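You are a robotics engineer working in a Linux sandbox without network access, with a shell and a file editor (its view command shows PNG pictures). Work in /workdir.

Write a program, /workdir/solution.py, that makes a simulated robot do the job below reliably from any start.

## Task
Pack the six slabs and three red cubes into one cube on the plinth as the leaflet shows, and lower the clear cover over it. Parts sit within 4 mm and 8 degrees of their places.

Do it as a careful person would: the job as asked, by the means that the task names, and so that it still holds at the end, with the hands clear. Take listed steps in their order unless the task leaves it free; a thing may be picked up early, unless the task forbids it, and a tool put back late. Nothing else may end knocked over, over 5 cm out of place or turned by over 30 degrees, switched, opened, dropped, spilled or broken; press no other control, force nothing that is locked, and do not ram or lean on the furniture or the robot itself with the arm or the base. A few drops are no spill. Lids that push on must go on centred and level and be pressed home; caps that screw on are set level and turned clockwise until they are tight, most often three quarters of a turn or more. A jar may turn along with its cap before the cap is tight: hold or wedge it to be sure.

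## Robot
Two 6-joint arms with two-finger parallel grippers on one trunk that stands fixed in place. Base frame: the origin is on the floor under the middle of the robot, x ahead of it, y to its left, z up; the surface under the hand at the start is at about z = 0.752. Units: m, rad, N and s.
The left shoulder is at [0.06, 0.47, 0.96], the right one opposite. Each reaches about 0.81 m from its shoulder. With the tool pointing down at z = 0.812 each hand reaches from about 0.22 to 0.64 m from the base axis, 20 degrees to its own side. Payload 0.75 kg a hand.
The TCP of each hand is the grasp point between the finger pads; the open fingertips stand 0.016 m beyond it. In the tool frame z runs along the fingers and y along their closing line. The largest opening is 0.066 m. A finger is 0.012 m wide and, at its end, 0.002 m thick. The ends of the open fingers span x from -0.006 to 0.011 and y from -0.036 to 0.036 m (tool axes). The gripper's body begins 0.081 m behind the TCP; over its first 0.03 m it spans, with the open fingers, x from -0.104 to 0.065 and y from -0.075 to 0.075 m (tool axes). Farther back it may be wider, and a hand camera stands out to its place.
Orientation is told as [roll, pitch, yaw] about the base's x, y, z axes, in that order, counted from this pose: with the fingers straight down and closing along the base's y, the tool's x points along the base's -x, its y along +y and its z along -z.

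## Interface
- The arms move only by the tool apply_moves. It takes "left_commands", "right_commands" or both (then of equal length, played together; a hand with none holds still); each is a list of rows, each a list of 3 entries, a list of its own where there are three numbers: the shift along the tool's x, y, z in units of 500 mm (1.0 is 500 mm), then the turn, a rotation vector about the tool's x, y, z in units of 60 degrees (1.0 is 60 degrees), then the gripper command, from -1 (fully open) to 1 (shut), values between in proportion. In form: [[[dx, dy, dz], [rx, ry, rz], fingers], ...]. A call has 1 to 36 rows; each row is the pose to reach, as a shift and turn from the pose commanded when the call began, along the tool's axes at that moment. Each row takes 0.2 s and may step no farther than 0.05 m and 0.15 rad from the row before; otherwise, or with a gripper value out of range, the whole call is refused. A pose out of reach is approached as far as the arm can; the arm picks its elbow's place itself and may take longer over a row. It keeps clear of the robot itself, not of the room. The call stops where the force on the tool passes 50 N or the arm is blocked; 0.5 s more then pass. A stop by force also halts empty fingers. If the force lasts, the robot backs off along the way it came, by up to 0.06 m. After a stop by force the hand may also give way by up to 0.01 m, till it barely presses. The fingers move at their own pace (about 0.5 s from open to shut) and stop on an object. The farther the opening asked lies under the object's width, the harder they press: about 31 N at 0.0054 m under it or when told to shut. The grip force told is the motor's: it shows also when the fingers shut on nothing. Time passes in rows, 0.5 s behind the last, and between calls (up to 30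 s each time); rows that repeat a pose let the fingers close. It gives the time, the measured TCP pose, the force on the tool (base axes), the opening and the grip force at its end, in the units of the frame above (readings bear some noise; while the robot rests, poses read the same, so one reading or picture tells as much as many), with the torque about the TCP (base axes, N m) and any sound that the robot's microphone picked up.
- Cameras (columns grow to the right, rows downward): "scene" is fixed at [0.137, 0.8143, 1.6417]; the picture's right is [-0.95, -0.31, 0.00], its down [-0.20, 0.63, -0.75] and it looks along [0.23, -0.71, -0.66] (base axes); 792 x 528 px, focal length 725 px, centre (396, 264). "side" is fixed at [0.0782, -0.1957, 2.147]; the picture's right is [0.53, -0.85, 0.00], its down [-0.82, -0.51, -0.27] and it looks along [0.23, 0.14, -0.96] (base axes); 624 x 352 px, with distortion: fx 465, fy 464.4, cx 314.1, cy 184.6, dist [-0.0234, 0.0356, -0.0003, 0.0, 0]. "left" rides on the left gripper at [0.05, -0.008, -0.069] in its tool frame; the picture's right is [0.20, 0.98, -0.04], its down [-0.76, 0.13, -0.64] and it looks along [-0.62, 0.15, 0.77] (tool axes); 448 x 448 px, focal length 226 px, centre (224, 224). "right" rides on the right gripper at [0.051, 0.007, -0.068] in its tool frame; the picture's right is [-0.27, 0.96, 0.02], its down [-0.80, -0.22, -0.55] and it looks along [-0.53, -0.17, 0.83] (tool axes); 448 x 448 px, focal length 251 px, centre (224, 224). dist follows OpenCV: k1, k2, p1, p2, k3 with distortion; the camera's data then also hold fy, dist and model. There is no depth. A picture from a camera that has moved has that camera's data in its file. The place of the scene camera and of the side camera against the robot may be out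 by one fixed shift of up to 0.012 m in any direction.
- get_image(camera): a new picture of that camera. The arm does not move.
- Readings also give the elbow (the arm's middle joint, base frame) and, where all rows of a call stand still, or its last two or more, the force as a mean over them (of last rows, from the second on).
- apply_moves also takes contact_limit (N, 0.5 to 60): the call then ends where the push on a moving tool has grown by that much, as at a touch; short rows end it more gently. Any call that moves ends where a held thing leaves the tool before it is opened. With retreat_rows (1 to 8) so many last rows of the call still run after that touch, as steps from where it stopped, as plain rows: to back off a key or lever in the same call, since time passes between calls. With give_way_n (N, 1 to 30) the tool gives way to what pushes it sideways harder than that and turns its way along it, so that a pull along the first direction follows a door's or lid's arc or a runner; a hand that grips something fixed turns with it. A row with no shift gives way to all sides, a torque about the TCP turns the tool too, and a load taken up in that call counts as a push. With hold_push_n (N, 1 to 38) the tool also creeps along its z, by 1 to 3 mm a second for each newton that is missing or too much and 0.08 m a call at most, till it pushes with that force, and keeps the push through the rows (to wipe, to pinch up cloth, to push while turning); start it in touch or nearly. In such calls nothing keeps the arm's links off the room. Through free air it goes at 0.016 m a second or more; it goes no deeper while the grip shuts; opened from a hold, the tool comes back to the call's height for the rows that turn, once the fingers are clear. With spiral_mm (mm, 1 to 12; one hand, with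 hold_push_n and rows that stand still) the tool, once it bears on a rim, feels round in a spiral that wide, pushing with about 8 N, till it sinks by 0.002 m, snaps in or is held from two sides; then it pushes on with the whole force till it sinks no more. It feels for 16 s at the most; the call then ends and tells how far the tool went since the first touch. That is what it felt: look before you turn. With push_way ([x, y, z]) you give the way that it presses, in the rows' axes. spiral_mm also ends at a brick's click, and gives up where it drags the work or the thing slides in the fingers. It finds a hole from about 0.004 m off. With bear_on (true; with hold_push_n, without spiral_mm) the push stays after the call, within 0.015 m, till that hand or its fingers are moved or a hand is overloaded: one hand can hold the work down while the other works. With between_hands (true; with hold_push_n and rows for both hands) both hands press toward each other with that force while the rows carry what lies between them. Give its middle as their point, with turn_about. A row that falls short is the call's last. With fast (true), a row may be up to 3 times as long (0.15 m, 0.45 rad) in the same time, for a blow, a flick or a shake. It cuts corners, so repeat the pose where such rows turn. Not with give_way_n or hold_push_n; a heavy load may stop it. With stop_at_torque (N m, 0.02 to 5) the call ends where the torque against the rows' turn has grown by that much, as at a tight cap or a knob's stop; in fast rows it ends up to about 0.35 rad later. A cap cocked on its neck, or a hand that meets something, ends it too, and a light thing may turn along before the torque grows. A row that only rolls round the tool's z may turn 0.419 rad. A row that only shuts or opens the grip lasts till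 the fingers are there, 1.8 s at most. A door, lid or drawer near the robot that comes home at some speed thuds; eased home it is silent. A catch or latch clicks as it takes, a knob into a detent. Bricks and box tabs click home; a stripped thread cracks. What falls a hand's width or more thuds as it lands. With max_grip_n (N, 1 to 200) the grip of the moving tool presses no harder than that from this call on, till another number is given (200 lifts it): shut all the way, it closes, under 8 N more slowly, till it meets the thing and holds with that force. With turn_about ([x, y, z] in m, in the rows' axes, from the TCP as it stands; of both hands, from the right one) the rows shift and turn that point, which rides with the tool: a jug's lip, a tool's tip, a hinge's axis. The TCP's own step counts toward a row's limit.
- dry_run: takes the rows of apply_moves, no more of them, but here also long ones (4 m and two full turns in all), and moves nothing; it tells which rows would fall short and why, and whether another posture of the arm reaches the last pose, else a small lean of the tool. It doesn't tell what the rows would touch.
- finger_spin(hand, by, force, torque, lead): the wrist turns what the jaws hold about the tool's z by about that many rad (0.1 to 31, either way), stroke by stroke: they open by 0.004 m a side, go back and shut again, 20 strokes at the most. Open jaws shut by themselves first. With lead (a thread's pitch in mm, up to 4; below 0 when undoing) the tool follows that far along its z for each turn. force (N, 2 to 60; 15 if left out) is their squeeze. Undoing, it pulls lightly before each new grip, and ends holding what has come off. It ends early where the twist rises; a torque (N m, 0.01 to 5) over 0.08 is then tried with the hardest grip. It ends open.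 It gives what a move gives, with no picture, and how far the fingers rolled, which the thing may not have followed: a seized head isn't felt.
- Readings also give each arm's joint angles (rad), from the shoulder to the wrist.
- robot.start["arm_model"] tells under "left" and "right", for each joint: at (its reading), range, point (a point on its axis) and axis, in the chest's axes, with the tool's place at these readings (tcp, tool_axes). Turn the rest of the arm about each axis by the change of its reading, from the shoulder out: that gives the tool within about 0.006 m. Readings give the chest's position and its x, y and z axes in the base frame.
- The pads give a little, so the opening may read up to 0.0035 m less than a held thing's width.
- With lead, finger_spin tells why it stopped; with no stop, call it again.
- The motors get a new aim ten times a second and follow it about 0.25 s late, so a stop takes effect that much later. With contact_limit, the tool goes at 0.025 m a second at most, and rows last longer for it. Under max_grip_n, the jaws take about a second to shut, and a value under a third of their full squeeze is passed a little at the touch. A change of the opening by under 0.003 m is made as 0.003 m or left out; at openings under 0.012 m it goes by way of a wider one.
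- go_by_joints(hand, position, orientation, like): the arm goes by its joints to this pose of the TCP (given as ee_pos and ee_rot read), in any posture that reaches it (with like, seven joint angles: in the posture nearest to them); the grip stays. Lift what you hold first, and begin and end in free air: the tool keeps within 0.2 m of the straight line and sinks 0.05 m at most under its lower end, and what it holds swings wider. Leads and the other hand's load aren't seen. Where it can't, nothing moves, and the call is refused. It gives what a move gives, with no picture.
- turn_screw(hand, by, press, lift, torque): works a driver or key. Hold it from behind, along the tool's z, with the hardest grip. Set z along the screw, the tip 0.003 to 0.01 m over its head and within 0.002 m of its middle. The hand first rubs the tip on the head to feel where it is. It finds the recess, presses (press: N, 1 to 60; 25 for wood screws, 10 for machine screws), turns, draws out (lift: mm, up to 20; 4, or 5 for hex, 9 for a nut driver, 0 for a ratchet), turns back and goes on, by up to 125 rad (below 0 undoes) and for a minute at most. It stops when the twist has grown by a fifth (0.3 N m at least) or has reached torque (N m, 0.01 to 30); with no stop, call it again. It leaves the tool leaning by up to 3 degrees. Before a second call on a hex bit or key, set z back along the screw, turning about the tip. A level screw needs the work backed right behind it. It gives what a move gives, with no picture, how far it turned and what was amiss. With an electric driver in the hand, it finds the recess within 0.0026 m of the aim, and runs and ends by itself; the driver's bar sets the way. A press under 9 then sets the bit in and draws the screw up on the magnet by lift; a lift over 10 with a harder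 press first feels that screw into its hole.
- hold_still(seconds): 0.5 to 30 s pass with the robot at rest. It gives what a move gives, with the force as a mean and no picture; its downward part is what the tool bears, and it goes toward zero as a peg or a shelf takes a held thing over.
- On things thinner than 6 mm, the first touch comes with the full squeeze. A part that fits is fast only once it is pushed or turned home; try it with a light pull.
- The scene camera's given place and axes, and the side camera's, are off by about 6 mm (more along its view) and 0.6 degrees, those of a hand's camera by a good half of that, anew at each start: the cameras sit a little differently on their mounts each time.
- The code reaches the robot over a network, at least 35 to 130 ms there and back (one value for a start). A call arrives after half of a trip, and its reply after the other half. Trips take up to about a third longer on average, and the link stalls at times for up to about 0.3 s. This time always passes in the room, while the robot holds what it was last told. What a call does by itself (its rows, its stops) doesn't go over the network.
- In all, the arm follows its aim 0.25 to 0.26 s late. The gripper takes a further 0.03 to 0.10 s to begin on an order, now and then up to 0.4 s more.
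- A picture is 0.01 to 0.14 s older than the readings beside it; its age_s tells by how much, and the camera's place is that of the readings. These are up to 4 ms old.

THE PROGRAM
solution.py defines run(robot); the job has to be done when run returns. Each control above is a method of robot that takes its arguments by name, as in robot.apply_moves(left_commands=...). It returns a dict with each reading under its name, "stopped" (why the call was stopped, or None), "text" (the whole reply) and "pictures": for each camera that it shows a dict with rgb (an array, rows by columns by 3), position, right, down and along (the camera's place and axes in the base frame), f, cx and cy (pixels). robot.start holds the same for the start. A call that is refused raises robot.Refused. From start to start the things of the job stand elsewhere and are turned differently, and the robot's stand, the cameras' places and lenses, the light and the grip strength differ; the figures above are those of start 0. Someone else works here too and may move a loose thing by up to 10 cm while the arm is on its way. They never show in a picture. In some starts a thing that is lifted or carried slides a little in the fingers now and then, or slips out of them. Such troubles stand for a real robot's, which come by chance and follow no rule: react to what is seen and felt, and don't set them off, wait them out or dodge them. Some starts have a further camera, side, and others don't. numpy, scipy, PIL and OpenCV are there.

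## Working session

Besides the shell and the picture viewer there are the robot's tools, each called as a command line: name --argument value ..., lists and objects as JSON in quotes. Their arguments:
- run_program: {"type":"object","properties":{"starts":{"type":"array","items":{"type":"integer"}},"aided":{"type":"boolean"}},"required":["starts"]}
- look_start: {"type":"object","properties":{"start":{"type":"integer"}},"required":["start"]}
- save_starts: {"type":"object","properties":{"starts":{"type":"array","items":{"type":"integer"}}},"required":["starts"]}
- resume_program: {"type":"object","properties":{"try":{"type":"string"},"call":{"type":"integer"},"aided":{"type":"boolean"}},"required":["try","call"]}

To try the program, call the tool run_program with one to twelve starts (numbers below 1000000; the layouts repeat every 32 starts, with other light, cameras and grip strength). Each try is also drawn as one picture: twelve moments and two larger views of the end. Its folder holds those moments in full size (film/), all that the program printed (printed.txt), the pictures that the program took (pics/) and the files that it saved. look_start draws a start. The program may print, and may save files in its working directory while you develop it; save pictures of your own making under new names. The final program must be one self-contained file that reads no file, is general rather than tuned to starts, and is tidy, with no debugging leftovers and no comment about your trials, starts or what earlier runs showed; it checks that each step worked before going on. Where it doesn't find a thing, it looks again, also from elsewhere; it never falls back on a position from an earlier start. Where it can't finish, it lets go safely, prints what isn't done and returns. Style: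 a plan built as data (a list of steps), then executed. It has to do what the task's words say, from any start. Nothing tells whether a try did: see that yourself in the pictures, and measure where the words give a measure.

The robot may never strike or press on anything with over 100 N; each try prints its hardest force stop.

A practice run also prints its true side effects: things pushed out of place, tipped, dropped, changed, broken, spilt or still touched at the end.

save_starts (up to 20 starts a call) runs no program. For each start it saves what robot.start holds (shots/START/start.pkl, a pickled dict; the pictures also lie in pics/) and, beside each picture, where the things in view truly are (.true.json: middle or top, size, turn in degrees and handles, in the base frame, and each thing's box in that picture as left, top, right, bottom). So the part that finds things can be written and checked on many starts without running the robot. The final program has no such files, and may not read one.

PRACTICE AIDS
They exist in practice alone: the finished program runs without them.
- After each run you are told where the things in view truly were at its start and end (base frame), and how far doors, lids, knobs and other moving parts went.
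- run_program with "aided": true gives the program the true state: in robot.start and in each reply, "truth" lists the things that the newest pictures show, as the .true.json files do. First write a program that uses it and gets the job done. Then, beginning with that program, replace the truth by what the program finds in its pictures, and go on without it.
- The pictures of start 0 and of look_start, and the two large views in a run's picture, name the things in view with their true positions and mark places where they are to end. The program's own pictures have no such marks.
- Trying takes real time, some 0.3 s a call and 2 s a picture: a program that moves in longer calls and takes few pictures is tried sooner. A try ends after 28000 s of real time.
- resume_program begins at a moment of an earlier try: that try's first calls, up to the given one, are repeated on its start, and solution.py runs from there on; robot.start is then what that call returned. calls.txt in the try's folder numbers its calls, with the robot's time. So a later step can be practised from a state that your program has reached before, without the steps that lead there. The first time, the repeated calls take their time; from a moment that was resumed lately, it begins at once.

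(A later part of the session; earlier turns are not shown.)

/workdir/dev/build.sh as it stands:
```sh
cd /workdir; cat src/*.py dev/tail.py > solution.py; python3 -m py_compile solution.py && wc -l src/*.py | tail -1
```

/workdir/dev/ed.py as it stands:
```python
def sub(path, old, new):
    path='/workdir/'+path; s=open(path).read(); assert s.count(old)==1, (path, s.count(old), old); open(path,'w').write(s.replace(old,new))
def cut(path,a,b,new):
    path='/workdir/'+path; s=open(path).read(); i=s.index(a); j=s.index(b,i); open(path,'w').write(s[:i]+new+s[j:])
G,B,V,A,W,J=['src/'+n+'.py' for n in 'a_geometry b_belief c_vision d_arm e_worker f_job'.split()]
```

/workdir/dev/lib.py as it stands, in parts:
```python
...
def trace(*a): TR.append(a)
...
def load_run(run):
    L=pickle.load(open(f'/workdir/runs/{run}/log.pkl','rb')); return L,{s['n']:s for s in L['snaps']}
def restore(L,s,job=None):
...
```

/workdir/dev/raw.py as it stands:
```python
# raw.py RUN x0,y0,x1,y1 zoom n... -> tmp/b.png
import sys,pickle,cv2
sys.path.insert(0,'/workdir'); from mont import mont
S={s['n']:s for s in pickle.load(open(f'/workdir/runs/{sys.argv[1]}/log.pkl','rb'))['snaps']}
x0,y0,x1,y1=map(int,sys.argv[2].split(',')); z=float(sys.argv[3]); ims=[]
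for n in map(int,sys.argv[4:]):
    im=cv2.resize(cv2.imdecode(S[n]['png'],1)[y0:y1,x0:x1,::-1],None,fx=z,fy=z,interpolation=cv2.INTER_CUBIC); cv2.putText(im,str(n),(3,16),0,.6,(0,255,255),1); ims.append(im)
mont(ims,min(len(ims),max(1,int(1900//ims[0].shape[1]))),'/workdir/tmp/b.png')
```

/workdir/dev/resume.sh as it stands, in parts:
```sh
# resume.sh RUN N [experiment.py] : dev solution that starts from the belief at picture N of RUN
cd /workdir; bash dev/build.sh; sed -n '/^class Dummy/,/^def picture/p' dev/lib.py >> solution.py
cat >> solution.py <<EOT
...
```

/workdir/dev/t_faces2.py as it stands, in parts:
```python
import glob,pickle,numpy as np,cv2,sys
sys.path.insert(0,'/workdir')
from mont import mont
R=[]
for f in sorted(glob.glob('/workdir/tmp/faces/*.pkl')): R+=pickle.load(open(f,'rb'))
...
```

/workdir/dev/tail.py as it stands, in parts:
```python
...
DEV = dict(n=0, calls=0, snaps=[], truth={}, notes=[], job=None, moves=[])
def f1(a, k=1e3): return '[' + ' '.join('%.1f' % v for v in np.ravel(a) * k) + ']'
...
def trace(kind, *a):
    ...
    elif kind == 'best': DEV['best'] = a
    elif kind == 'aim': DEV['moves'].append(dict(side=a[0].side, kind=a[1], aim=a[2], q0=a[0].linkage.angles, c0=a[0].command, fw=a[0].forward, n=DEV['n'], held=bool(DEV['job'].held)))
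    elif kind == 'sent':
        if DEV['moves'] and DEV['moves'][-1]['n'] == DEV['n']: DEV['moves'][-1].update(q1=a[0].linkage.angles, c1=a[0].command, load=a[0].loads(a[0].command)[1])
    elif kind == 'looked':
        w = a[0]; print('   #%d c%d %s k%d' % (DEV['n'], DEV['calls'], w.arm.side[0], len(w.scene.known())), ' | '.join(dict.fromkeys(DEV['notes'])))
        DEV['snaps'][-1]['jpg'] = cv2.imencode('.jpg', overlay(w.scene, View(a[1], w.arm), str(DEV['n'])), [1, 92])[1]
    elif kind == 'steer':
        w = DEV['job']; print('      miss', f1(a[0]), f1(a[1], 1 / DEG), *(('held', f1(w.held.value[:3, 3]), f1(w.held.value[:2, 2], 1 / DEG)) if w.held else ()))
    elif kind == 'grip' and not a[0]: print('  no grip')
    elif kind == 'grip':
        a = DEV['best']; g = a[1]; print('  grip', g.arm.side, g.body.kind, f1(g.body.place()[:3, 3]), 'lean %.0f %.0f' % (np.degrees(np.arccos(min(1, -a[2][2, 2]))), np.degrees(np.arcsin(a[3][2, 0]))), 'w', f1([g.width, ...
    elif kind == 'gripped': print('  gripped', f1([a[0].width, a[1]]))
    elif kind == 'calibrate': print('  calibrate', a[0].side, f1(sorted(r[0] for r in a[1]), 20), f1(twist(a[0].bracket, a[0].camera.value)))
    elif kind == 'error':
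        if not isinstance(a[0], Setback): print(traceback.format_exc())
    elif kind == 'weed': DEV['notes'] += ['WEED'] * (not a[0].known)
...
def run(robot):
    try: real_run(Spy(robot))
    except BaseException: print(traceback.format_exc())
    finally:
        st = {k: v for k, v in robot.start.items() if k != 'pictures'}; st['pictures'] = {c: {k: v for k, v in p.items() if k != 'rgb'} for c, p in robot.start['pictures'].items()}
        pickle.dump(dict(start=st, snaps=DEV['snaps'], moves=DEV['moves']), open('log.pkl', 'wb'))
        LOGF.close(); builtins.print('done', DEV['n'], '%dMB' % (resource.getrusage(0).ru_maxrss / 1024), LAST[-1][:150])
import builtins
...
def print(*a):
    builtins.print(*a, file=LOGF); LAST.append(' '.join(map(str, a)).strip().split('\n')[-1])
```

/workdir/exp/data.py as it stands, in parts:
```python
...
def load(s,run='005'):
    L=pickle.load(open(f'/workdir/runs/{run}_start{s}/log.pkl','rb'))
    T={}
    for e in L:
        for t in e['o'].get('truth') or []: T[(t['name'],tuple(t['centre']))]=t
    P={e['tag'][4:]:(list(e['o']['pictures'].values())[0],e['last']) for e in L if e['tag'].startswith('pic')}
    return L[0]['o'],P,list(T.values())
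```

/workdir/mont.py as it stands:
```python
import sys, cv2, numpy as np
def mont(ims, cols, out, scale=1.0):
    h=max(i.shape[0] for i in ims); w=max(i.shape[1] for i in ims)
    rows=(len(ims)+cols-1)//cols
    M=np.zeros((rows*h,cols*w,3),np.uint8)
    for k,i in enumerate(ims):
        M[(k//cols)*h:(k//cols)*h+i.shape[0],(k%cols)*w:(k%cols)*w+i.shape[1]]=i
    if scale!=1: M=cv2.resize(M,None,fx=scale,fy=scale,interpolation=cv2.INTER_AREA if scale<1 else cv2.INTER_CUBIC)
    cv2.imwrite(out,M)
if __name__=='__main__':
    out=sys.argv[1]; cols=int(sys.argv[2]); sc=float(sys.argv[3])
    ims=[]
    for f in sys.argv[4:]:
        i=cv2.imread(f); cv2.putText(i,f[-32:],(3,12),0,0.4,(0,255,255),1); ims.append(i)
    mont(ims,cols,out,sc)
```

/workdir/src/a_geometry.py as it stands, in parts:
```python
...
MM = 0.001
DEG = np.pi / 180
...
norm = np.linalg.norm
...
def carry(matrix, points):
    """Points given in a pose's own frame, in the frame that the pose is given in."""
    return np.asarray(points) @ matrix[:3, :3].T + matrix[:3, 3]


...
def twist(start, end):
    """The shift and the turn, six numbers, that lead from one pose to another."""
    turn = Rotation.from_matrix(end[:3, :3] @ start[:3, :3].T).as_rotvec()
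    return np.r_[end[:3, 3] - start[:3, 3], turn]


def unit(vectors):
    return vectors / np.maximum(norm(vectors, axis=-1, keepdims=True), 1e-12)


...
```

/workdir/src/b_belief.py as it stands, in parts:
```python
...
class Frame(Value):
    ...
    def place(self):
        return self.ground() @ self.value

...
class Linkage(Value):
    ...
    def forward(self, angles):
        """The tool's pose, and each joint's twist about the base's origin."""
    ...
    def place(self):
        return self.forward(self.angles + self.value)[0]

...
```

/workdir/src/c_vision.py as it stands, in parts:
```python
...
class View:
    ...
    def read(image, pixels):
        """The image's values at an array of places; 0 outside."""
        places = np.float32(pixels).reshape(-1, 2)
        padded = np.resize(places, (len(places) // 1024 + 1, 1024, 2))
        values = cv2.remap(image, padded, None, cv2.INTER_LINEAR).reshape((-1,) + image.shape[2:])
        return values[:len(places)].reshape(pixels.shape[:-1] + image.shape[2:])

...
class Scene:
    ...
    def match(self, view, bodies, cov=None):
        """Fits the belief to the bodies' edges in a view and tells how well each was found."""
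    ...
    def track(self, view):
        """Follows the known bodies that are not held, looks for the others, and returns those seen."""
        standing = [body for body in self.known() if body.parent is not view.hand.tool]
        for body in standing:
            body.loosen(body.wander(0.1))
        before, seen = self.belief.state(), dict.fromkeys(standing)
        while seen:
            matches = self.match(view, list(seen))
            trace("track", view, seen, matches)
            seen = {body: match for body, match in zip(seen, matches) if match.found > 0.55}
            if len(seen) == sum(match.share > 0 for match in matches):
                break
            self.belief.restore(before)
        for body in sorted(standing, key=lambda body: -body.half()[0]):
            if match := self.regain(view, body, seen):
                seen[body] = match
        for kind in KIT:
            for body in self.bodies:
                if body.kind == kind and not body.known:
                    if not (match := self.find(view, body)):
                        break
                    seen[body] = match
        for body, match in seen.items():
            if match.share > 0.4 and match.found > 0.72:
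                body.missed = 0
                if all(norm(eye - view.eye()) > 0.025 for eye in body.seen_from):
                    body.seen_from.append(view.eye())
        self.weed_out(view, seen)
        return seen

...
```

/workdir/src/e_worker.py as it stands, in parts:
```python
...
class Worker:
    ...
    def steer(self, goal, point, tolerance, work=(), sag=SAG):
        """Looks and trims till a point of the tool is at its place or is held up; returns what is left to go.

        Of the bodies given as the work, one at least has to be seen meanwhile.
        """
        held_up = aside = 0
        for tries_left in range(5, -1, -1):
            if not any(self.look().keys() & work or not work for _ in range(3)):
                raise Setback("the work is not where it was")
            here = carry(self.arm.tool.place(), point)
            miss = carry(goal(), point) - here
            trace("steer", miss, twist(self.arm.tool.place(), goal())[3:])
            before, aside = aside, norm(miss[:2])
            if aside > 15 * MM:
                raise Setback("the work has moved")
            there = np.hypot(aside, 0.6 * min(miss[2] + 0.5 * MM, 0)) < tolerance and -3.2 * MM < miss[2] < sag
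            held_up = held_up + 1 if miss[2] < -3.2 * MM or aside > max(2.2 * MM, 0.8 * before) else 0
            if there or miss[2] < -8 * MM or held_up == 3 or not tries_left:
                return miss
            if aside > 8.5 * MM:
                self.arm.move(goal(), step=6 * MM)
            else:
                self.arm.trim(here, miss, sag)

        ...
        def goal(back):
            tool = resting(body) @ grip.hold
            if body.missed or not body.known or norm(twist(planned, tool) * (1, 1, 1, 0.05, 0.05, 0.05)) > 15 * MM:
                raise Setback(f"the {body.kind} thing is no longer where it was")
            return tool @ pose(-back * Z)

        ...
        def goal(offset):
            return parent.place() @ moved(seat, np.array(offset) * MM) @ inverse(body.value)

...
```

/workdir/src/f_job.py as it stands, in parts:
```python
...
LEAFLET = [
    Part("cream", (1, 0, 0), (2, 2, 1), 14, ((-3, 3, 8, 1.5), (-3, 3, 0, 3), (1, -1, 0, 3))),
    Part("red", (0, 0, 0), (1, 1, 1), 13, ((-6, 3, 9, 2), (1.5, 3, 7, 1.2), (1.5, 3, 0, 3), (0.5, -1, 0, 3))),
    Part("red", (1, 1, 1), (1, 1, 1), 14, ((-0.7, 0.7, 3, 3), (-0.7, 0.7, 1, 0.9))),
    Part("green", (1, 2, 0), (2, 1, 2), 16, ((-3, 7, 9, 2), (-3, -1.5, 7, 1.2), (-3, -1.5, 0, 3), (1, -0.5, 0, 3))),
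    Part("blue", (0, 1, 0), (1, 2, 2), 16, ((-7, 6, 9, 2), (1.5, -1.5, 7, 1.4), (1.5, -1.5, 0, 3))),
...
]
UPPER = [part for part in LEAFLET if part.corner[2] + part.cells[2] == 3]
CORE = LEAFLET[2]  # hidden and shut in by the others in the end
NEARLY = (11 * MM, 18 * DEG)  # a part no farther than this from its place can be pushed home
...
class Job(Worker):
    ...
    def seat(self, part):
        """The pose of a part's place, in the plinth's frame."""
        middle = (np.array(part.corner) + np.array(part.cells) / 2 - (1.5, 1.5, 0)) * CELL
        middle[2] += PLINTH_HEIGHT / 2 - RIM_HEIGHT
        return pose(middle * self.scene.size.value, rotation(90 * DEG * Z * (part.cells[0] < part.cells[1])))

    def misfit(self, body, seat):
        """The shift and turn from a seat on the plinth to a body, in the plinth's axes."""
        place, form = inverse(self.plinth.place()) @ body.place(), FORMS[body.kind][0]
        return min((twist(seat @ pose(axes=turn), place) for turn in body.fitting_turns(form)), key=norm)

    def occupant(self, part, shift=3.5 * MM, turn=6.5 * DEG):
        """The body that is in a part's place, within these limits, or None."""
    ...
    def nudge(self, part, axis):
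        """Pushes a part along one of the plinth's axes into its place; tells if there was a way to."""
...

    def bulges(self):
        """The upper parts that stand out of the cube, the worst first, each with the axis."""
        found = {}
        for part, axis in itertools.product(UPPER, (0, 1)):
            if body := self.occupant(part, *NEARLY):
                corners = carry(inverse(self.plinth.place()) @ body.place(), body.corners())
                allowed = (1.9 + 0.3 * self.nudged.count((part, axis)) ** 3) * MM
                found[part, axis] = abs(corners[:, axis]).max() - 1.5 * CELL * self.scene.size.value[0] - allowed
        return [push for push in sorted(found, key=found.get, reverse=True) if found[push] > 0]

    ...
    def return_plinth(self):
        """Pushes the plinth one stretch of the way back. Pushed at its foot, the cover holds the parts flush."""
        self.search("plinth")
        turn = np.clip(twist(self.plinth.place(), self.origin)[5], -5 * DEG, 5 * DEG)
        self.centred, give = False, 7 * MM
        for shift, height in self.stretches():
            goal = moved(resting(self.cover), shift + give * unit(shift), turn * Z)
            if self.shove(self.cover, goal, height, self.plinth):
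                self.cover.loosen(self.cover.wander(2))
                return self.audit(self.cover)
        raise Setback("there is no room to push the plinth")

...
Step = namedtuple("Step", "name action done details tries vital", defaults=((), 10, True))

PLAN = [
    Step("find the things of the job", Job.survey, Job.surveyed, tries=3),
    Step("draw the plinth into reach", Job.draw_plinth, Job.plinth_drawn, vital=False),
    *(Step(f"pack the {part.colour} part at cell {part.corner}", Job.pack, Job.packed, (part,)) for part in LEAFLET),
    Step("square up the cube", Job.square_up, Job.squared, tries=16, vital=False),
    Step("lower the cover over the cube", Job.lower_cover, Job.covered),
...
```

```bash
cd /workdir && cp -r src src_030 && python3 - <<'EOF'
import sys; sys.path.insert(0,'dev')
from ed import *
# the middle cube is pushed home before the upper parts go on
sub(J,"""UPPER = [part for part in LEAFLET if part.corner[2] + part.cells[2] == 3]
""","""LOWER, UPPER = LEAFLET[:5], LEAFLET[5:]
""")
sub(J,"""    def bulges(self):
""","""    def core_juts(self):
        \"\"\"How far the middle cube stands out toward its two open sides, while it can be got at.\"\"\"
        if not self.occupant(CORE) or self.closed or any(self.occupant(part, *NEARLY) for part in UPPER):
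            return np.zeros(2)
        return self.misfit(self.occupant(CORE), self.seat(CORE))[:2] * (1, -1)

    def push_core_home(self):
        self.nudge(CORE, self.core_juts().argmax())

    def core_home(self):
        return self.core_juts().max() < 1.6 * MM

    def bulges(self):
""")
sub(J,"""
PLAN = [
""","""

def packing(parts):
    return [Step(f"pack the {part.colour} part at cell {part.corner}", Job.pack, Job.packed, (part,)) for part in parts]


PLAN = [
""")
sub(J,"""    *(Step(f"pack the {part.colour} part at cell {part.corner}", Job.pack, Job.packed, (part,)) for part in LEAFLET),
""","""    *packing(LOWER),
    Step("push the middle cube home", Job.push_core_home, Job.core_home, tries=4, vital=False),
    *packing(UPPER),
""")
# steering ends where the goal gives way before the hand
sub(W,"""        Of the bodies given as the work, one at least has to be seen meanwhile.
        \"\"\"
        held_up = aside = 0
""","""        Of the bodies given as the work, one at least has to be seen meanwhile. If the work
        recedes before the hand, it is being pushed, and the hand does not follow it.
        \"\"\"
        held_up, aside, aims = 0, 0, []
""")
sub(W,"""            trace("steer", miss, twist(self.arm.tool.place(), goal())[3:])
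""","""            aims.append(carry(self.arm.linkage.forward(self.arm.linkage.angles)[0], point) + miss)
            receded = bool(work) and (aims[-1] - aims[0])[:2] @ unit(miss[:2]) > 2.5 * MM
            trace("steer", miss, twist(self.arm.tool.place(), goal())[3:], (aims[-1] - aims[0])[:2] @ unit(miss[:2]))
""")
sub(W,"if there or miss[2] < -8 * MM or held_up == 3 or not tries_left:","if there or receded or miss[2] < -8 * MM or held_up == 3 or not tries_left:")
# a loaded plinth shows little of itself
sub(V,"""                body.missed = 0
                if all(norm(eye""","""                body.missed = 0
                if body.parent in seen:
                    body.parent.missed = 0
                if all(norm(eye""")
sub('dev/tail.py',"print('      miss', f1(a[0]), f1(a[1], 1 / DEG),","print('      miss', f1(a[0]), f1(a[1], 1 / DEG), 'rec%.1f' % (a[2] * 1e3),")
sub('dev/tail.py',"""        pickle.dump(dict(start=st, snaps=DEV['snaps'], moves=DEV['moves']), open('log.pkl', 'wb'))
""","""        pickle.dump(dict(start=st, snaps=[], moves=DEV['moves']), open('log.pkl', 'wb'))
        for i in range(0, len(DEV['snaps']), 50): pickle.dump(DEV['snaps'][i:i + 50], open('snaps%03d.pkl' % i, 'wb'))
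""")
sub('dev/lib.py',"""'rb')); return L,{s['n']:s for s in L['snaps']}""","""'rb'))
    import glob
    for f in sorted(glob.glob(f'/workdir/runs/{run}/snaps*.pkl')): L['snaps']+=pickle.load(open(f,'rb'))
    return L,{s['n']:s for s in L['snaps']}""")
EOF
grep -l "log.pkl" dev/*.py; cat dev/show.py; cat dev/sum.py
```

```text
dev/a_ctrl.py
dev/a_read.py
dev/lib.py
dev/mv.py
dev/raw.py
dev/show.py
dev/t_cedge.py
dev/t_entry.py
dev/t_lag.py
dev/t_lagmax.py
dev/t_ret.py
dev/t_why.py
dev/t_yaw.py
dev/tail.py
dev/tr.py
dev/x_ctrl.py
# show.py RUN n1 a-b RUN2 n ... : overlays from runs -> tmp/a.png
import sys,pickle,cv2
sys.path.insert(0,'/workdir'); from mont import mont
ims=[]
for a in sys.argv[1:]:
    if '_' in a:
        S={s['n']:s for s in pickle.load(open(f'/workdir/runs/{a}/log.pkl','rb'))['snaps']}; tag=a.split('start')[1]; continue
    a=a.split('-')
    for n in range(int(a[0]),int(a[-1])+1):
        if n in S and 'jpg' in S[n]:
            im=cv2.imdecode(S[n]['jpg'],1)[:330].copy(); cv2.putText(im,'s'+tag,(3,34),0,.5,(0,255,255),1); ims.append(im)
mont(ims,min(4,len(ims)),'/workdir/tmp/a.png')
# sum.py RUN [from_pic [to_pic]] : trace without the picture lines (lower parts dropped from SEEN/TRUE unless ALL=1)
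import sys,re,os
lo=int(sys.argv[2]) if len(sys.argv)>2 else 0; hi=int(sys.argv[3]) if len(sys.argv)>3 else 1e9
n=0; seen=set()
for l in open(f'/workdir/runs/{sys.argv[1]}/trace.txt'):
    m=re.match(r'\s+#(\d+)',l)
    if m: n=int(m[1]); seen=set(); continue
    if not lo<=n<=hi or l.strip().startswith(('miss','calib','gripped')) or l in seen: continue
    seen.add(l)
    l=l.rstrip().replace('pack the ','').replace(' part at cell','')
    if l.strip().startswith(('SEEN','TRUE')):
        if os.environ.get('NOSEEN'): continue
        l=re.sub(r' y-?0(?= )','',l); l=re.sub(r' t-?0\b','',l)
        p=re.split(r' (?=[a-z]{2}\[)',l)
        if len(p)>6 and not os.environ.get('ALL'): l=' '.join(p[:1]+['..']+p[6:])
    l=re.sub(r"Setback in '[^']*'",'SETBACK',l); l=re.sub(r' k \d\.\d+$','',l)
    print((f'#{n} ' if not l.startswith(' ') else '')+l[:230])
```

```bash
cd /workdir && python3 - <<'EOF'
import sys; sys.path.insert(0,'dev')
from ed import *
for f in ('dev/show.py','dev/raw.py'):
    s=open(f).read()
    s=s.replace("pickle.load(open(f'/workdir/runs/{a}/log.pkl','rb'))['snaps']","snaps(a)").replace("pickle.load(open(f'/workdir/runs/{sys.argv[1]}/log.pkl','rb'))['snaps']","snaps(sys.argv[1])")
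    s=s.replace("from mont import mont\n","from mont import mont\nimport glob\ndef snaps(r): return sum((pickle.load(open(f,'rb')) for f in sorted(glob.glob(f'/workdir/runs/{r}/snaps*.pkl'))),pickle.load(open(f'/workdir/runs/{r}/log.pkl','rb'))['snaps'])\n")
    open(f,'w').write(s)
import re,glob,math
n=0
for f in sorted(glob.glob('/workdir/runs/0[123][0-9]_*/trace.txt')):
    last=None; step=''; n+=1
    for l in open(f):
        if l.startswith('STEP'): step=l
        m=re.match(r'  SEEN \[(\S+) (\S+)\] cr',l)
        if m:
            p=float(m[1]),float(m[2])
            if last and math.dist(p,last)>12 and 'push the pl' not in step: print(f[14:28],step.strip()[:60],last,p)
            last=p
print(n)
EOF
bash dev/build.sh; cat src/*.py | grep -v '^ *trace(' | awk 'length>120'
```

```text
010_start4/tra STEP lower the cover over the cube call 469 k 0.972 (405.4, 44.9) (435.6, 53.5)
010_start7/tra STEP pack the blue part at cell (0, 1, 0) call 223 k 1.075 (328.5, 18.1) (342.1, 19.3)
010_start7/tra STEP lower the cover over the cube call 496 k 1.072 (421.3, 15.1) (440.6, 11.0)
012_start1/tra STEP pack the blue part at cell (0, 1, 0) call 244 k 0.968 (339.7, 8.1) (359.2, -7.2)
012_start11/tr STEP pack the red part at cell (0, 0, 0) call 170 k 0.970 (332.5, 23.6) (339.8, 13.0)
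013_start3/tra STEP centre the cover call 676 k 1.044 (361.1, -9.5) (383.3, -33.2)
013_start7/tra STEP pack the blue part at cell (0, 1, 0) call 268 k 1.076 (346.5, 17.6) (358.9, 12.6)
014_start32/tr STEP pack the green part at cell (1, 2, 0) call 211 k 1.024 (351.0, 23.9) (354.1, -6.3)
014_start34/tr STEP pack the red part at cell (0, 0, 0) call 173 k 0.985 (346.3, 24.2) (370.3, 13.0)
023_start49/tr STEP pack the green part at cell (1, 2, 0) call 217 k 0.968 (346.0, 3.1) (332.8, -28.0)
030_start321/t STEP centre the cover call 846 k 0.966 (440.8, -2.3) (477.7, -9.8)
030_start325/t STEP centre the cover call 1113 k 0.946 (454.0, -43.6) (494.8, -53.0)
149
 1909 total
```

```bash
cd /workdir && ls && ls runs | tail -20 && diff -r src src_030; bash dev/build.sh && wc -l solution.py && tail -5 solution.py
```

```text
__pycache__
dev
exp
mont.py
pics
runs
shots
solution.py
src
src_009
src_010
src_012
src_014
src_015
src_016
src_017
src_020
src_022
src_025
src_030
start0
tmp
028_start260
028_start262
028_start266
028_start268
029_start243
029_start245
029_start271
029_start272
029_start276
029_start294
029_start296
029_start301
030_start320
030_start321
030_start323
030_start325
030_start327
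030_start329
030_start331
030_start334
diff -r src/c_vision.py src_030/c_vision.py
413,414d412
<                 if body.parent in seen:
<                     body.parent.missed = 0
diff -r src/e_worker.py src_030/e_worker.py
213,214c213
<         Of the bodies given as the work, one at least has to be seen meanwhile. If the work
<         recedes before the hand, it is being pushed, and the hand does not follow it.
---
>         Of the bodies given as the work, one at least has to be seen meanwhile.
216c215
<         held_up, aside, aims = 0, 0, []
---
>         held_up = aside = 0
222,224c221
<             aims.append(carry(self.arm.linkage.forward(self.arm.linkage.angles)[0], point) + miss)
<             receded = bool(work) and (aims[-1] - aims[0])[:2] @ unit(miss[:2]) > 2.5 * MM
<             trace("steer", miss, twist(self.arm.tool.place(), goal())[3:], (aims[-1] - aims[0])[:2] @ unit(miss[:2]))
---
>             trace("steer", miss, twist(self.arm.tool.place(), goal())[3:])
230c227
<             if there or receded or miss[2] < -8 * MM or held_up == 3 or not tries_left:
---
>             if there or miss[2] < -8 * MM or held_up == 3 or not tries_left:
diff -r src/f_job.py src_030/f_job.py
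18c18
< LOWER, UPPER = LEAFLET[:5], LEAFLET[5:]
---
> UPPER = [part for part in LEAFLET if part.corner[2] + part.cells[2] == 3]
249,260d248
<     def core_juts(self):
<         """How far the middle cube stands out toward its two open sides, while it can be got at."""
<         if not self.occupant(CORE) or self.closed or any(self.occupant(part, *NEARLY) for part in UPPER):
<             return np.zeros(2)
<         return self.misfit(self.occupant(CORE), self.seat(CORE))[:2] * (1, -1)
< 
<     def push_core_home(self):
<         self.nudge(CORE, self.core_juts().argmax())
< 
<     def core_home(self):
<         return self.core_juts().max() < 1.6 * MM
< 
390,394d377
< 
< def packing(parts):
<     return [Step(f"pack the {part.colour} part at cell {part.corner}", Job.pack, Job.packed, (part,)) for part in parts]
< 
< 
398,400c381
<     *packing(LOWER),
<     Step("push the middle cube home", Job.push_core_home, Job.core_home, tries=4, vital=False),
<     *packing(UPPER),
---
>     *(Step(f"pack the {part.colour} part at cell {part.corner}", Job.pack, Job.packed, (part,)) for part in LEAFLET),
 1909 total
2003 solution.py
        LOGF.close(); builtins.print('done', DEV['n'], '%dMB' % (resource.getrusage(0).ru_maxrss / 1024), LAST[-1][:150])
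import builtins
import faulthandler, resource; LOGF = open('trace.txt', 'w', buffering=1); faulthandler.enable(LOGF); LAST = ['']
def print(*a):
    builtins.print(*a, file=LOGF); LAST.append(' '.join(map(str, a)).strip().split('\n')[-1])
```

```bash
cd /workdir && cat src/f_job.py
```

```text
# --------------------------------------------------------------------------------------- job

# A part's place is given by its lowest cell and its cells along x, y and z. It goes there by
# waypoints: down beside its neighbours, then over to them. The fingers reach "depth" down its sides.
Part = namedtuple("Part", "colour corner cells depth way")

LEAFLET = [
    Part("cream", (1, 0, 0), (2, 2, 1), 14, ((-3, 3, 8, 1.5), (-3, 3, 0, 3), (1, -1, 0, 3))),
    Part("red", (0, 0, 0), (1, 1, 1), 13, ((-6, 3, 9, 2), (1.5, 3, 7, 1.2), (1.5, 3, 0, 3), (0.5, -1, 0, 3))),
    Part("red", (1, 1, 1), (1, 1, 1), 14, ((-0.7, 0.7, 3, 3), (-0.7, 0.7, 1, 0.9))),
    Part("green", (1, 2, 0), (2, 1, 2), 16, ((-3, 7, 9, 2), (-3, -1.5, 7, 1.2), (-3, -1.5, 0, 3), (1, -0.5, 0, 3))),
    Part("blue", (0, 1, 0), (1, 2, 2), 16, ((-7, 6, 9, 2), (1.5, -1.5, 7, 1.4), (1.5, -1.5, 0, 3))),
    Part("cream", (0, 1, 2), (2, 2, 1), 14, ((0.5, -0.5, 3, 3), (0.5, -0.5, 1, 0.9))),
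    Part("green", (0, 0, 1), (2, 1, 2), 16, ((0.5, -8, 18, 2), (0.5, -4, 3, 3), (0.5, -0.3, 1, 0.9))),
    Part("blue", (2, 0, 1), (1, 2, 2), 16, ((8, -6, 18, 2), (4, -3, 3, 3), (0.4, -0.4, 1, 0.9))),
    Part("red", (2, 2, 2), (1, 1, 1), 7, ((4, 4, 13.5, 3), (0.5, 0.5, 13.5, 0.9))),
]
LOWER, UPPER = LEAFLET[:5], LEAFLET[5:]
CORE = LEAFLET[2]  # hidden and shut in by the others in the end
NEARLY = (11 * MM, 18 * DEG)  # a part no farther than this from its place can be pushed home

# The plinth's ways are planned in paces. The higher the cover is pushed, the fewer are made at a time.
PACE = 6 * MM
PACES_AT_HEIGHT = {12 * MM: 9, 24 * MM: 5, 38 * MM: 3}


class Job(Worker):
    def __init__(self, robot):
        super().__init__(robot)
        self.plinth, self.cover = self.scene.plinth, self.scene.cover
        self.origin, self.nudged = None, []
        self.calibrated = self.drawn = self.closed = self.centred = False

    def survey(self):
        if not self.calibrated:
            for arm in self.arms:
                arm.go_by_joints(arm.rest)
            for arm in self.arms:
                self.use(arm)
                self.calibrate()
                for x, y, distance, heading in ((0.46, 0.2, 0.34, 30), (0.54, 0.14, 0.27, -40), (0.53, 0.27, 0.27, 100),
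                                                (0.38, 0.27, 0.28, 20), (0.39, 0.12, 0.28, 10), (0.42, 0.01, 0.28, 40)):
                    self.look_at(np.array([x, y * arm.sign, self.floor()]), distance, heading * DEG)
            self.calibrated = True
        self.find_all()
        self.search("board")
        self.origin = self.plinth.place()

    def surveyed(self):
        return self.origin is not None

    def calibrate(self):
        """Finds how the hand's camera sits from where it sees the fingers, against the leaflet.

        A glint on a finger can mislead, so the fit that suits most of the pictures is kept.
        """
        arm, shots, results = self.arm, [], []
        for yaw, roll, opening in ((22, 0, 0.4), (12, 30, 0.55), (5, 0, 0.7), (12, -30, 0.85), (12, 0, 1)):
            ahead = rotation(-yaw * DEG * arm.sign * Z) @ rotation(-35 * DEG * Y) @ rotation(roll * DEG * Z)
            arm.move(pose((0.52, 0.1 * arm.sign - 0.04, self.floor() + 0.21), ahead @ FINGERS_DOWN))
            arm.set_opening(opening * WIDEST)
            shots.append((finger_shape(arm.opening), View(self.picture(), arm)))
        before = self.belief.state()
        for first, depth in itertools.product(range(len(shots)), (-2, -1, 0, 1, 2)):
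            arm.camera.correct(depth * arm.depthwise)
            merit = 0
            for arm.fingers.shape, view in shots[first:] + shots[:first]:
                state = self.belief.state()
                match, = self.scene.match(view, [arm.fingers])
                merit += match.found
                if match.found < 0.82:
                    self.belief.restore(state)
            results.append((merit, self.belief.state()))
            self.belief.restore(before)
        self.belief.restore(max(results, key=lambda result: result[0])[1])
        trace("calibrate", arm, results)

    def sliding_room(self, shifts):
        """For shifts of the plinth: how far it stays from other things, and a toll for coming too near."""
        rim = np.vstack([np.linspace(a, b, 12) for _, a, b in sides(self.plinth.half())]) - 6 * MM * Z
        rims = carry(self.plinth.place(), rim) + shifts[:, None]
        rooms = self.scene.clearance(rims, [self.plinth] + self.on_plinth())
        return rooms, 6 * (np.maximum(10 * MM - rooms, 0) / (5 * MM)) ** 2

    def slide_route(self, prices):
        """The plinth's best way, by two straight legs, to a place; "prices" rates the places."""
        place, shifts = self.plinth.place(), grid(np.arange(-45, 46), np.arange(-25, 26), (0,)) * PACE
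        rooms, tolls = self.sliding_room(shifts)
        ends = prices(place[:3, 3] + shifts) + (np.maximum(0.02 - rooms, 0) / 0.01) ** 2
        routes = []
        for index in np.argsort(ends + 5 * norm(shifts, axis=1))[:40]:
            bends = np.vstack([shifts[index], shifts[::3]])
            ways = np.concatenate([np.linspace(0 * bends, bends, 15), np.linspace(bends, shifts[index], 15)])
            cells = np.int32(np.round(ways / PACE))
            legs = np.repeat([norm(bends, axis=1), norm(bends - shifts[index], axis=1)], 15, 0) / 15
            costs = 5 * (legs * (1 + tolls[(cells + (45, 25, 0)) @ (51, 1, 0)])).sum(0) + ends[index]
            costs[0] -= 0.05
            routes.append((costs.min(), [bends[costs.argmin()], shifts[index]]))
        return [moved(place, shift) for shift in min(routes, key=lambda route: route[0])[1]]

    def on_plinth(self):
        inward = inverse(self.plinth.place())
        return [body for body in self.scene.known() if body.kind not in FLAT and body is not self.held
                and (abs(inward @ body.place())[:2, 3] < self.plinth.half()[:2] + 8 * MM).all()]

    def draw_plinth(self):
        """Slides the plinth, held by its rim, to where both hands can work on it upright."""
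        def prices(spots):
            reach = np.max([norm((spots - arm.shoulder)[:, :2], axis=1) + 0.015 * arm.sign for arm in self.arms], 0)
            return (np.maximum(reach - 0.549, 0) / 0.015) ** 2 + (np.maximum(0.352 - spots[:, 0], 0) / 0.018) ** 2

        self.inspect(self.plinth)
        self.find_all()
        for body in self.on_plinth():
            self.set_aside(body)
        route = self.slide_route(prices)
        trace("route", route)
        stops = [inverse(self.table.place()) @ moved(start, share * (end - start)[:3, 3])
                 for start, end in zip([self.plinth.place()] + route, route) for share in (0.33, 0.67, 1)]
        seats = [(stop, 60 * norm(stop - stops[-1])) for stop in stops]
        grip = self.choose([self.plinth], lambda _: seats, self.table, RIM_HEIGHT)
        if not grip:
            return self.make_room([self.plinth])
        self.take(grip)
        way = [*itertools.takewhile(lambda stop: stop is not grip.seat, stops), grip.seat]
        self.arm.drag([self.table.place() @ stop @ inverse(self.plinth.value) for stop in way])
        self.plinth.loosen(4 * LOOSE)
        self.let_go(self.table)
        self.plinth.pin([2, 3, 4], twist(self.plinth.value, grip.seat)[2:5], [0.3 * MM, 0.1 * DEG, 0.1 * DEG])
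        self.drawn = self.inspect(self.plinth) and norm(twist(self.plinth.place(), route[-1])[:2]) < 15 * MM

    def plinth_drawn(self):
        return self.drawn

    def make_room(self, bodies):
        """Sets aside the loose thing that is nearest to one of these bodies."""
        def distance(other):
            return min(norm((other.place() - body.place())[:2, 3]) - body.half()[0] - other.half()[0]
                       for body in bodies)

        loose = [body for body in self.scene.known() if body.kind not in FLAT and body not in bodies + self.on_plinth()]
        if not any(self.set_aside(body) for body in sorted(loose, key=distance) if distance(body) < 0.05):
            raise Setback(f"there is no way to take the {bodies[0].kind} thing")

    def seat(self, part):
        """The pose of a part's place, in the plinth's frame."""
        middle = (np.array(part.corner) + np.array(part.cells) / 2 - (1.5, 1.5, 0)) * CELL
        middle[2] += PLINTH_HEIGHT / 2 - RIM_HEIGHT
        return pose(middle * self.scene.size.value, rotation(90 * DEG * Z * (part.cells[0] < part.cells[1])))

    def misfit(self, body, seat):
        """The shift and turn from a seat on the plinth to a body, in the plinth's axes."""
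        place, form = inverse(self.plinth.place()) @ body.place(), FORMS[body.kind][0]
        return min((twist(seat @ pose(axes=turn), place) for turn in body.fitting_turns(form)), key=norm)

    def occupant(self, part, shift=3.5 * MM, turn=6.5 * DEG):
        """The body that is in a part's place, within these limits, or None."""
        for body in self.on_plinth():
            if body.kind == part.colour and body.missed < 2:
                miss = self.misfit(body, self.seat(part))
                if norm(miss[:3]) < shift and norm(miss[3:]) < turn:
                    return body
        return None

    def packed(self, part):
        """Once the cube is whole, a part that stands out a little is left to be squared up."""
        return (self.closed or bool(self.occupant(part))
                or all(self.occupant(other, 6 * MM, 9 * DEG) for other in LEAFLET))

    def lay_flat(self, body, seat):
        """Takes in that a body lies level, at the height of a seat."""
        body.pin([2, 3, 4], -self.misfit(body, seat)[2:5], [0.4 * MM, 0.3 * DEG, 0.3 * DEG])
        body.freedom = LEVEL

    def audit(self, body):
        """Looks anew at all that is on the plinth, and notes which parts lie flat or are wedged."""
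        for other in self.on_plinth():
            other.attach(self.plinth)
            other.loosen(other.wander(0.7))
        self.plinth.loosen(self.plinth.wander(1))
        self.inspect(body, 3, carry(self.plinth.place(), (0.02 + 0.004 * len(self.on_plinth())) * Z))
        occupants = {part: self.occupant(part, *NEARLY) for part in LEAFLET}
        for part, other in occupants.items():
            if other and other.freedom is LOOSE:
                miss = self.misfit(other, self.seat(part))
                if part.corner[2] or abs(miss[2]) < 1.8 * MM and norm(miss[3:5]) * other.half()[0] < 1.2 * MM:
                    self.lay_flat(other, self.seat(part))
        lowest = {part: other for part, other in occupants.items()
                  if other and other.freedom is not LOOSE and part.corner[2] == 0}
        full = sum(part.cells[0] * part.cells[1] for part in lowest if self.packed(part)) == 9
        for part, other in lowest.items():
            if full and other.freedom is LEVEL:
                other.loosen(other.wander(0.5))
                other.pin([0, 1, 5], -self.misfit(other, self.seat(part))[[0, 1, 5]], [0.5 * MM, 0.5 * MM, 0.5 * DEG])
            other.freedom = WEDGED if full else LEVEL
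        if all(occupants.values()):
            occupants[CORE].reset(self.seat(CORE), WEDGED)
        trace("audit", self)

    def nudge(self, part, axis):
        """Pushes a part along one of the plinth's axes into its place; tells if there was a way to."""
        body = self.occupant(part, *NEARLY)
        miss = self.misfit(body, self.seat(part))
        self.nudged.append((part, axis))
        shift = np.eye(3)[axis] * (np.copysign(0.2 * MM, miss[axis]) - miss[axis])
        if not self.shove(body, self.plinth.place() @ moved(body.value, shift, -miss[3:]), 15 * MM, body):
            return False
        self.audit(body)
        return True

    def grip_for(self, bodies, seat, depth, drop=0):
        """The best grip that takes one of the bodies to a seat on the plinth without turning it over, or None."""
        def seats(body):
            return [(seat @ pose(axes=turn), 0) for turn in body.fitting_turns(FORMS[body.kind][0]) if turn[2, 2] == 1]

        return self.choose(bodies, seats, self.plinth, depth, drop)

    def pack(self, part):
        """Puts a part in its place, or does the next thing that this needs."""
        self.find_all()
        earlier = [self.occupant(other) for other in LEAFLET[:LEAFLET.index(part)]]
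        if not all(earlier) or self.packed(part):
            return
        near = self.occupant(part, *NEARLY)
        if near and near.freedom is LEVEL:
            axis = abs(self.misfit(near, self.seat(part))[:2]).argmax()
            if any(self.nudge(*push) for push in self.bulges() + [(part, axis)]):
                return
        strays = sorted(set(self.on_plinth()) - set(earlier), key=lambda body: -body.place()[2, 3])
        spare = strays or [body for body in self.scene.known(part.colour) if body not in earlier]
        grip = None
        if len(strays) < 2 and spare[0].kind == part.colour:
            grip = self.grip_for(spare, self.seat(part), part.depth * MM, (part.way[-1][2] + 2) * MM)
        if not grip:
            return any(self.set_aside(body) for body in spare) or self.make_room(spare)
        self.take(grip)
        tops = [(inverse(self.plinth.place()) @ body.place())[2, 3] + body.half()[2] for body in earlier]
        foot = self.seat(part)[2, 3] - grip.body.half()[2]
        clear = max(max(tops + [0]) - foot, 8 * MM) / MM + 7
        way = [(*part.way[0][:2], clear, 1.5), *part.way]
        if not any(self.place(grip.seat, self.plinth, way) for _ in range(2)):
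            raise Setback("the part caught on something")
        if part.corner[2] == 0:
            self.arm.sink(2.5 * MM)
        self.let_go(self.plinth)
        grip.body.correct(np.r_[-part.way[-1][2] * MM * Z, 0, 0, 0])
        self.audit(grip.body)

    def core_juts(self):
        """How far the middle cube stands out toward its two open sides, while it can be got at."""
        if not self.occupant(CORE) or self.closed or any(self.occupant(part, *NEARLY) for part in UPPER):
            return np.zeros(2)
        return self.misfit(self.occupant(CORE), self.seat(CORE))[:2] * (1, -1)

    def push_core_home(self):
        self.nudge(CORE, self.core_juts().argmax())

    def core_home(self):
        return self.core_juts().max() < 1.6 * MM

    def bulges(self):
        """The upper parts that stand out of the cube, the worst first, each with the axis."""
        found = {}
        for part, axis in itertools.product(UPPER, (0, 1)):
            if body := self.occupant(part, *NEARLY):
                corners = carry(inverse(self.plinth.place()) @ body.place(), body.corners())
                allowed = (1.9 + 0.3 * self.nudged.count((part, axis)) ** 3) * MM
                found[part, axis] = abs(corners[:, axis]).max() - 1.5 * CELL * self.scene.size.value[0] - allowed
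        return [push for push in sorted(found, key=found.get, reverse=True) if found[push] > 0]

    def square_up(self):
        self.nudge(*self.bulges()[0])

    def squared(self):
        return self.closed or not self.bulges()

    def cover_seat(self):
        return pose((PLINTH_HEIGHT + COVER_HEIGHT) / 2 * Z * self.scene.size.value)

    def lower_cover(self):
        self.closed = False
        self.find_all()
        if not all(map(self.packed, LEAFLET)):
            return
        parts = {part: self.occupant(part, *NEARLY) for part in LEAFLET}
        corners = np.vstack([carry(body.value, body.corners()) for body in parts.values()])
        middle = (corners.min(0) + corners.max(0)) / 2
        grip = self.grip_for([self.cover], self.cover_seat(), 14 * MM)
        if not grip:
            return self.set_aside(self.cover) or self.make_room([self.cover])
        self.take(grip)
        top = (3 * CELL - RIM_HEIGHT) * self.scene.size.value[2] / MM
        entry = [(*middle[:2] / MM, top + rise, tolerance)
                 for rise, tolerance in ((21, 2), (8, 3), (4, 0.9), (0, 0.99), (-4, 0.99))]
        inside = [(*middle[:2] / MM / 2, height, tolerance, 10)
                  for height, tolerance in ((top - 17, 1.6), (top - 31, 2), (14, 2.2))]
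        way = entry + inside + [(0, 0, 0.5, 1.6)]
        if not any(self.place(grip.seat, self.plinth, way) for _ in range(2)):
            raise Setback("the cover caught on something")
        self.arm.sink(2.5 * MM)
        self.let_go(self.plinth)
        self.sighted.clear()
        self.audit(self.cover)
        for part in UPPER:
            parts[part].missed += 2 * (parts[part] not in self.sighted)
        self.closed = self.cover_sits(5 * MM) and all(map(self.packed, LEAFLET))
        self.centred = self.cover_sits(1.8 * MM)
        if self.closed:
            self.lay_flat(self.cover, self.cover_seat())

    def cover_sits(self, shift):
        miss = self.misfit(self.cover, self.cover_seat())
        return not self.cover.missed and norm(miss[:2]) < shift and abs(miss[2]) < 3 * MM and norm(miss[3:]) < 5 * DEG

    def covered(self):
        return self.closed and self.cover_sits(7 * MM)

    def stretches(self):
        """Pushes square to the plinth's sides that shorten its way back, the best first: shift and height."""
        place, cells = self.plinth.place(), np.arange(-45, 46)
        shifts = grid(cells, cells, (0,)) @ place[:3, :3].T * PACE
        tolls = self.sliding_room(shifts)[1].reshape(91, 91)
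        left = norm(shifts - (self.origin - place)[:3, 3], axis=1).reshape(91, 91) / PACE
        left += np.maximum(left - 4, 0) ** 4
        for _ in range(90):
            left = np.minimum(left, 1 + cv2.erode(left + tolls, cv2.getStructuringElement(cv2.MORPH_CROSS, (3, 3))))
        options = []
        for (ahead, _, _), (height, most) in itertools.product(sides(0), PACES_AT_HEIGHT.items()):
            way = tuple(np.int32(45 + np.outer(ahead[:2], np.arange(most) + 1)))
            gains = left[45, 45] - left[way] - tolls[way].cumsum() - height / 0.05
            options += [(gain, place[:3, :3] @ ahead * paces * PACE, height) for paces, gain in enumerate(gains, 1)]
        return [option[1:] for option in sorted(options, key=lambda option: -option[0]) if option[0] > 0]

    def return_plinth(self):
        """Pushes the plinth one stretch of the way back. Pushed at its foot, the cover holds the parts flush."""
        self.search("plinth")
        turn = np.clip(twist(self.plinth.place(), self.origin)[5], -5 * DEG, 5 * DEG)
        self.centred, give = False, 7 * MM
        for shift, height in self.stretches():
            goal = moved(resting(self.cover), shift + give * unit(shift), turn * Z)
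            if self.shove(self.cover, goal, height, self.plinth):
                self.cover.loosen(self.cover.wander(2))
                return self.audit(self.cover)
        raise Setback("there is no room to push the plinth")

    def plinth_returned(self):
        if not self.surveyed():
            return False
        miss = twist(self.plinth.place(), self.origin)
        return norm(miss[:2]) < (43 if self.centred else 37) * MM and abs(miss[5]) < 28 * DEG

    def centre_cover(self):
        """The fingers shut toward where the knob belongs, lest they shove the cover against the parts."""
        miss = self.misfit(self.cover, self.cover_seat())
        seat = moved(self.cover.value, -miss[:3], -miss[3:])
        grip = self.choose([self.cover], lambda _: [(seat, 0)], self.plinth, 14 * MM)
        if not grip:
            raise Setback("the cover's knob is out of reach")
        aside = -miss[:3] @ (seat @ grip.hold)[:3, 1] * Y
        self.take(grip._replace(hold=grip.hold @ pose(aside)), 1 * MM)
        self.cover.correct(np.r_[aside, 0, 0, 0])
        self.look()
        self.scene.fit_held([self.view], self.cover)
        self.steer(lambda: self.plinth.place() @ seat @ inverse(self.cover.value), self.cover.value[:3, 3], 1 * MM)
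        self.let_go(self.plinth)
        self.audit(self.cover)
        self.centred = self.cover_sits(2.3 * MM)

    def cover_centred(self):
        return self.centred

    def recover(self):
        """After a setback: frees the hand and sees what became of the work."""
        if self.held:
            self.free_hand()
        if not self.drawn or not self.search("plinth"):
            self.closed = False
        elif self.on_plinth():
            self.audit(self.plinth)

    def withdraw(self):
        if self.held:
            self.free_hand()
        self.use(None)


# A step is given up after so many "tries". If it is "vital", the job then ends.
Step = namedtuple("Step", "name action done details tries vital", defaults=((), 10, True))


def packing(parts):
    return [Step(f"pack the {part.colour} part at cell {part.corner}", Job.pack, Job.packed, (part,)) for part in parts]


PLAN = [
    Step("find the things of the job", Job.survey, Job.surveyed, tries=3),
    Step("draw the plinth into reach", Job.draw_plinth, Job.plinth_drawn, vital=False),
    *packing(LOWER),
    Step("push the middle cube home", Job.push_core_home, Job.core_home, tries=4, vital=False),
    *packing(UPPER),
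    Step("square up the cube", Job.square_up, Job.squared, tries=16, vital=False),
    Step("lower the cover over the cube", Job.lower_cover, Job.covered),
    Step("push the plinth back to where it stood", Job.return_plinth, Job.plinth_returned, tries=9, vital=False),
    Step("centre the cover", Job.centre_cover, Job.cover_centred, tries=3, vital=False),
]


def attempt(name, action, *details):
    """Tells if an action went through. Whatever goes wrong, the program stays in charge of the hands."""
    try:
        action(*details)
    except Exception as setback:
        trace("error", setback)
        print(f"Setback in '{name}': {setback}")
        return False
    return True


def run(robot):
    """Always works at the first step that is not done, so that what came undone is mended."""
    job, tries, in_order = Job(robot), {step: step.tries for step in PLAN}, True

    def undone():
        return [step for step in PLAN if not step.done(job, *step.details)]

    while (step := next((step for step in undone() if tries[step] or step.vital), None)) and tries[step]:
        tries[step] -= 1
        trace("step", job, step)
        in_order = in_order or attempt(step.name, job.recover)
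        if in_order and step in undone():
            in_order = attempt(step.name, step.action, job, *step.details)
    left = [step.name for step in undone()]
    if not any(attempt("withdraw", job.withdraw) for _ in range(3)):
        left.append("take the hands clear")
    print("Not done: " + "; ".join(left) if left else "The cube is packed and covered.")
```

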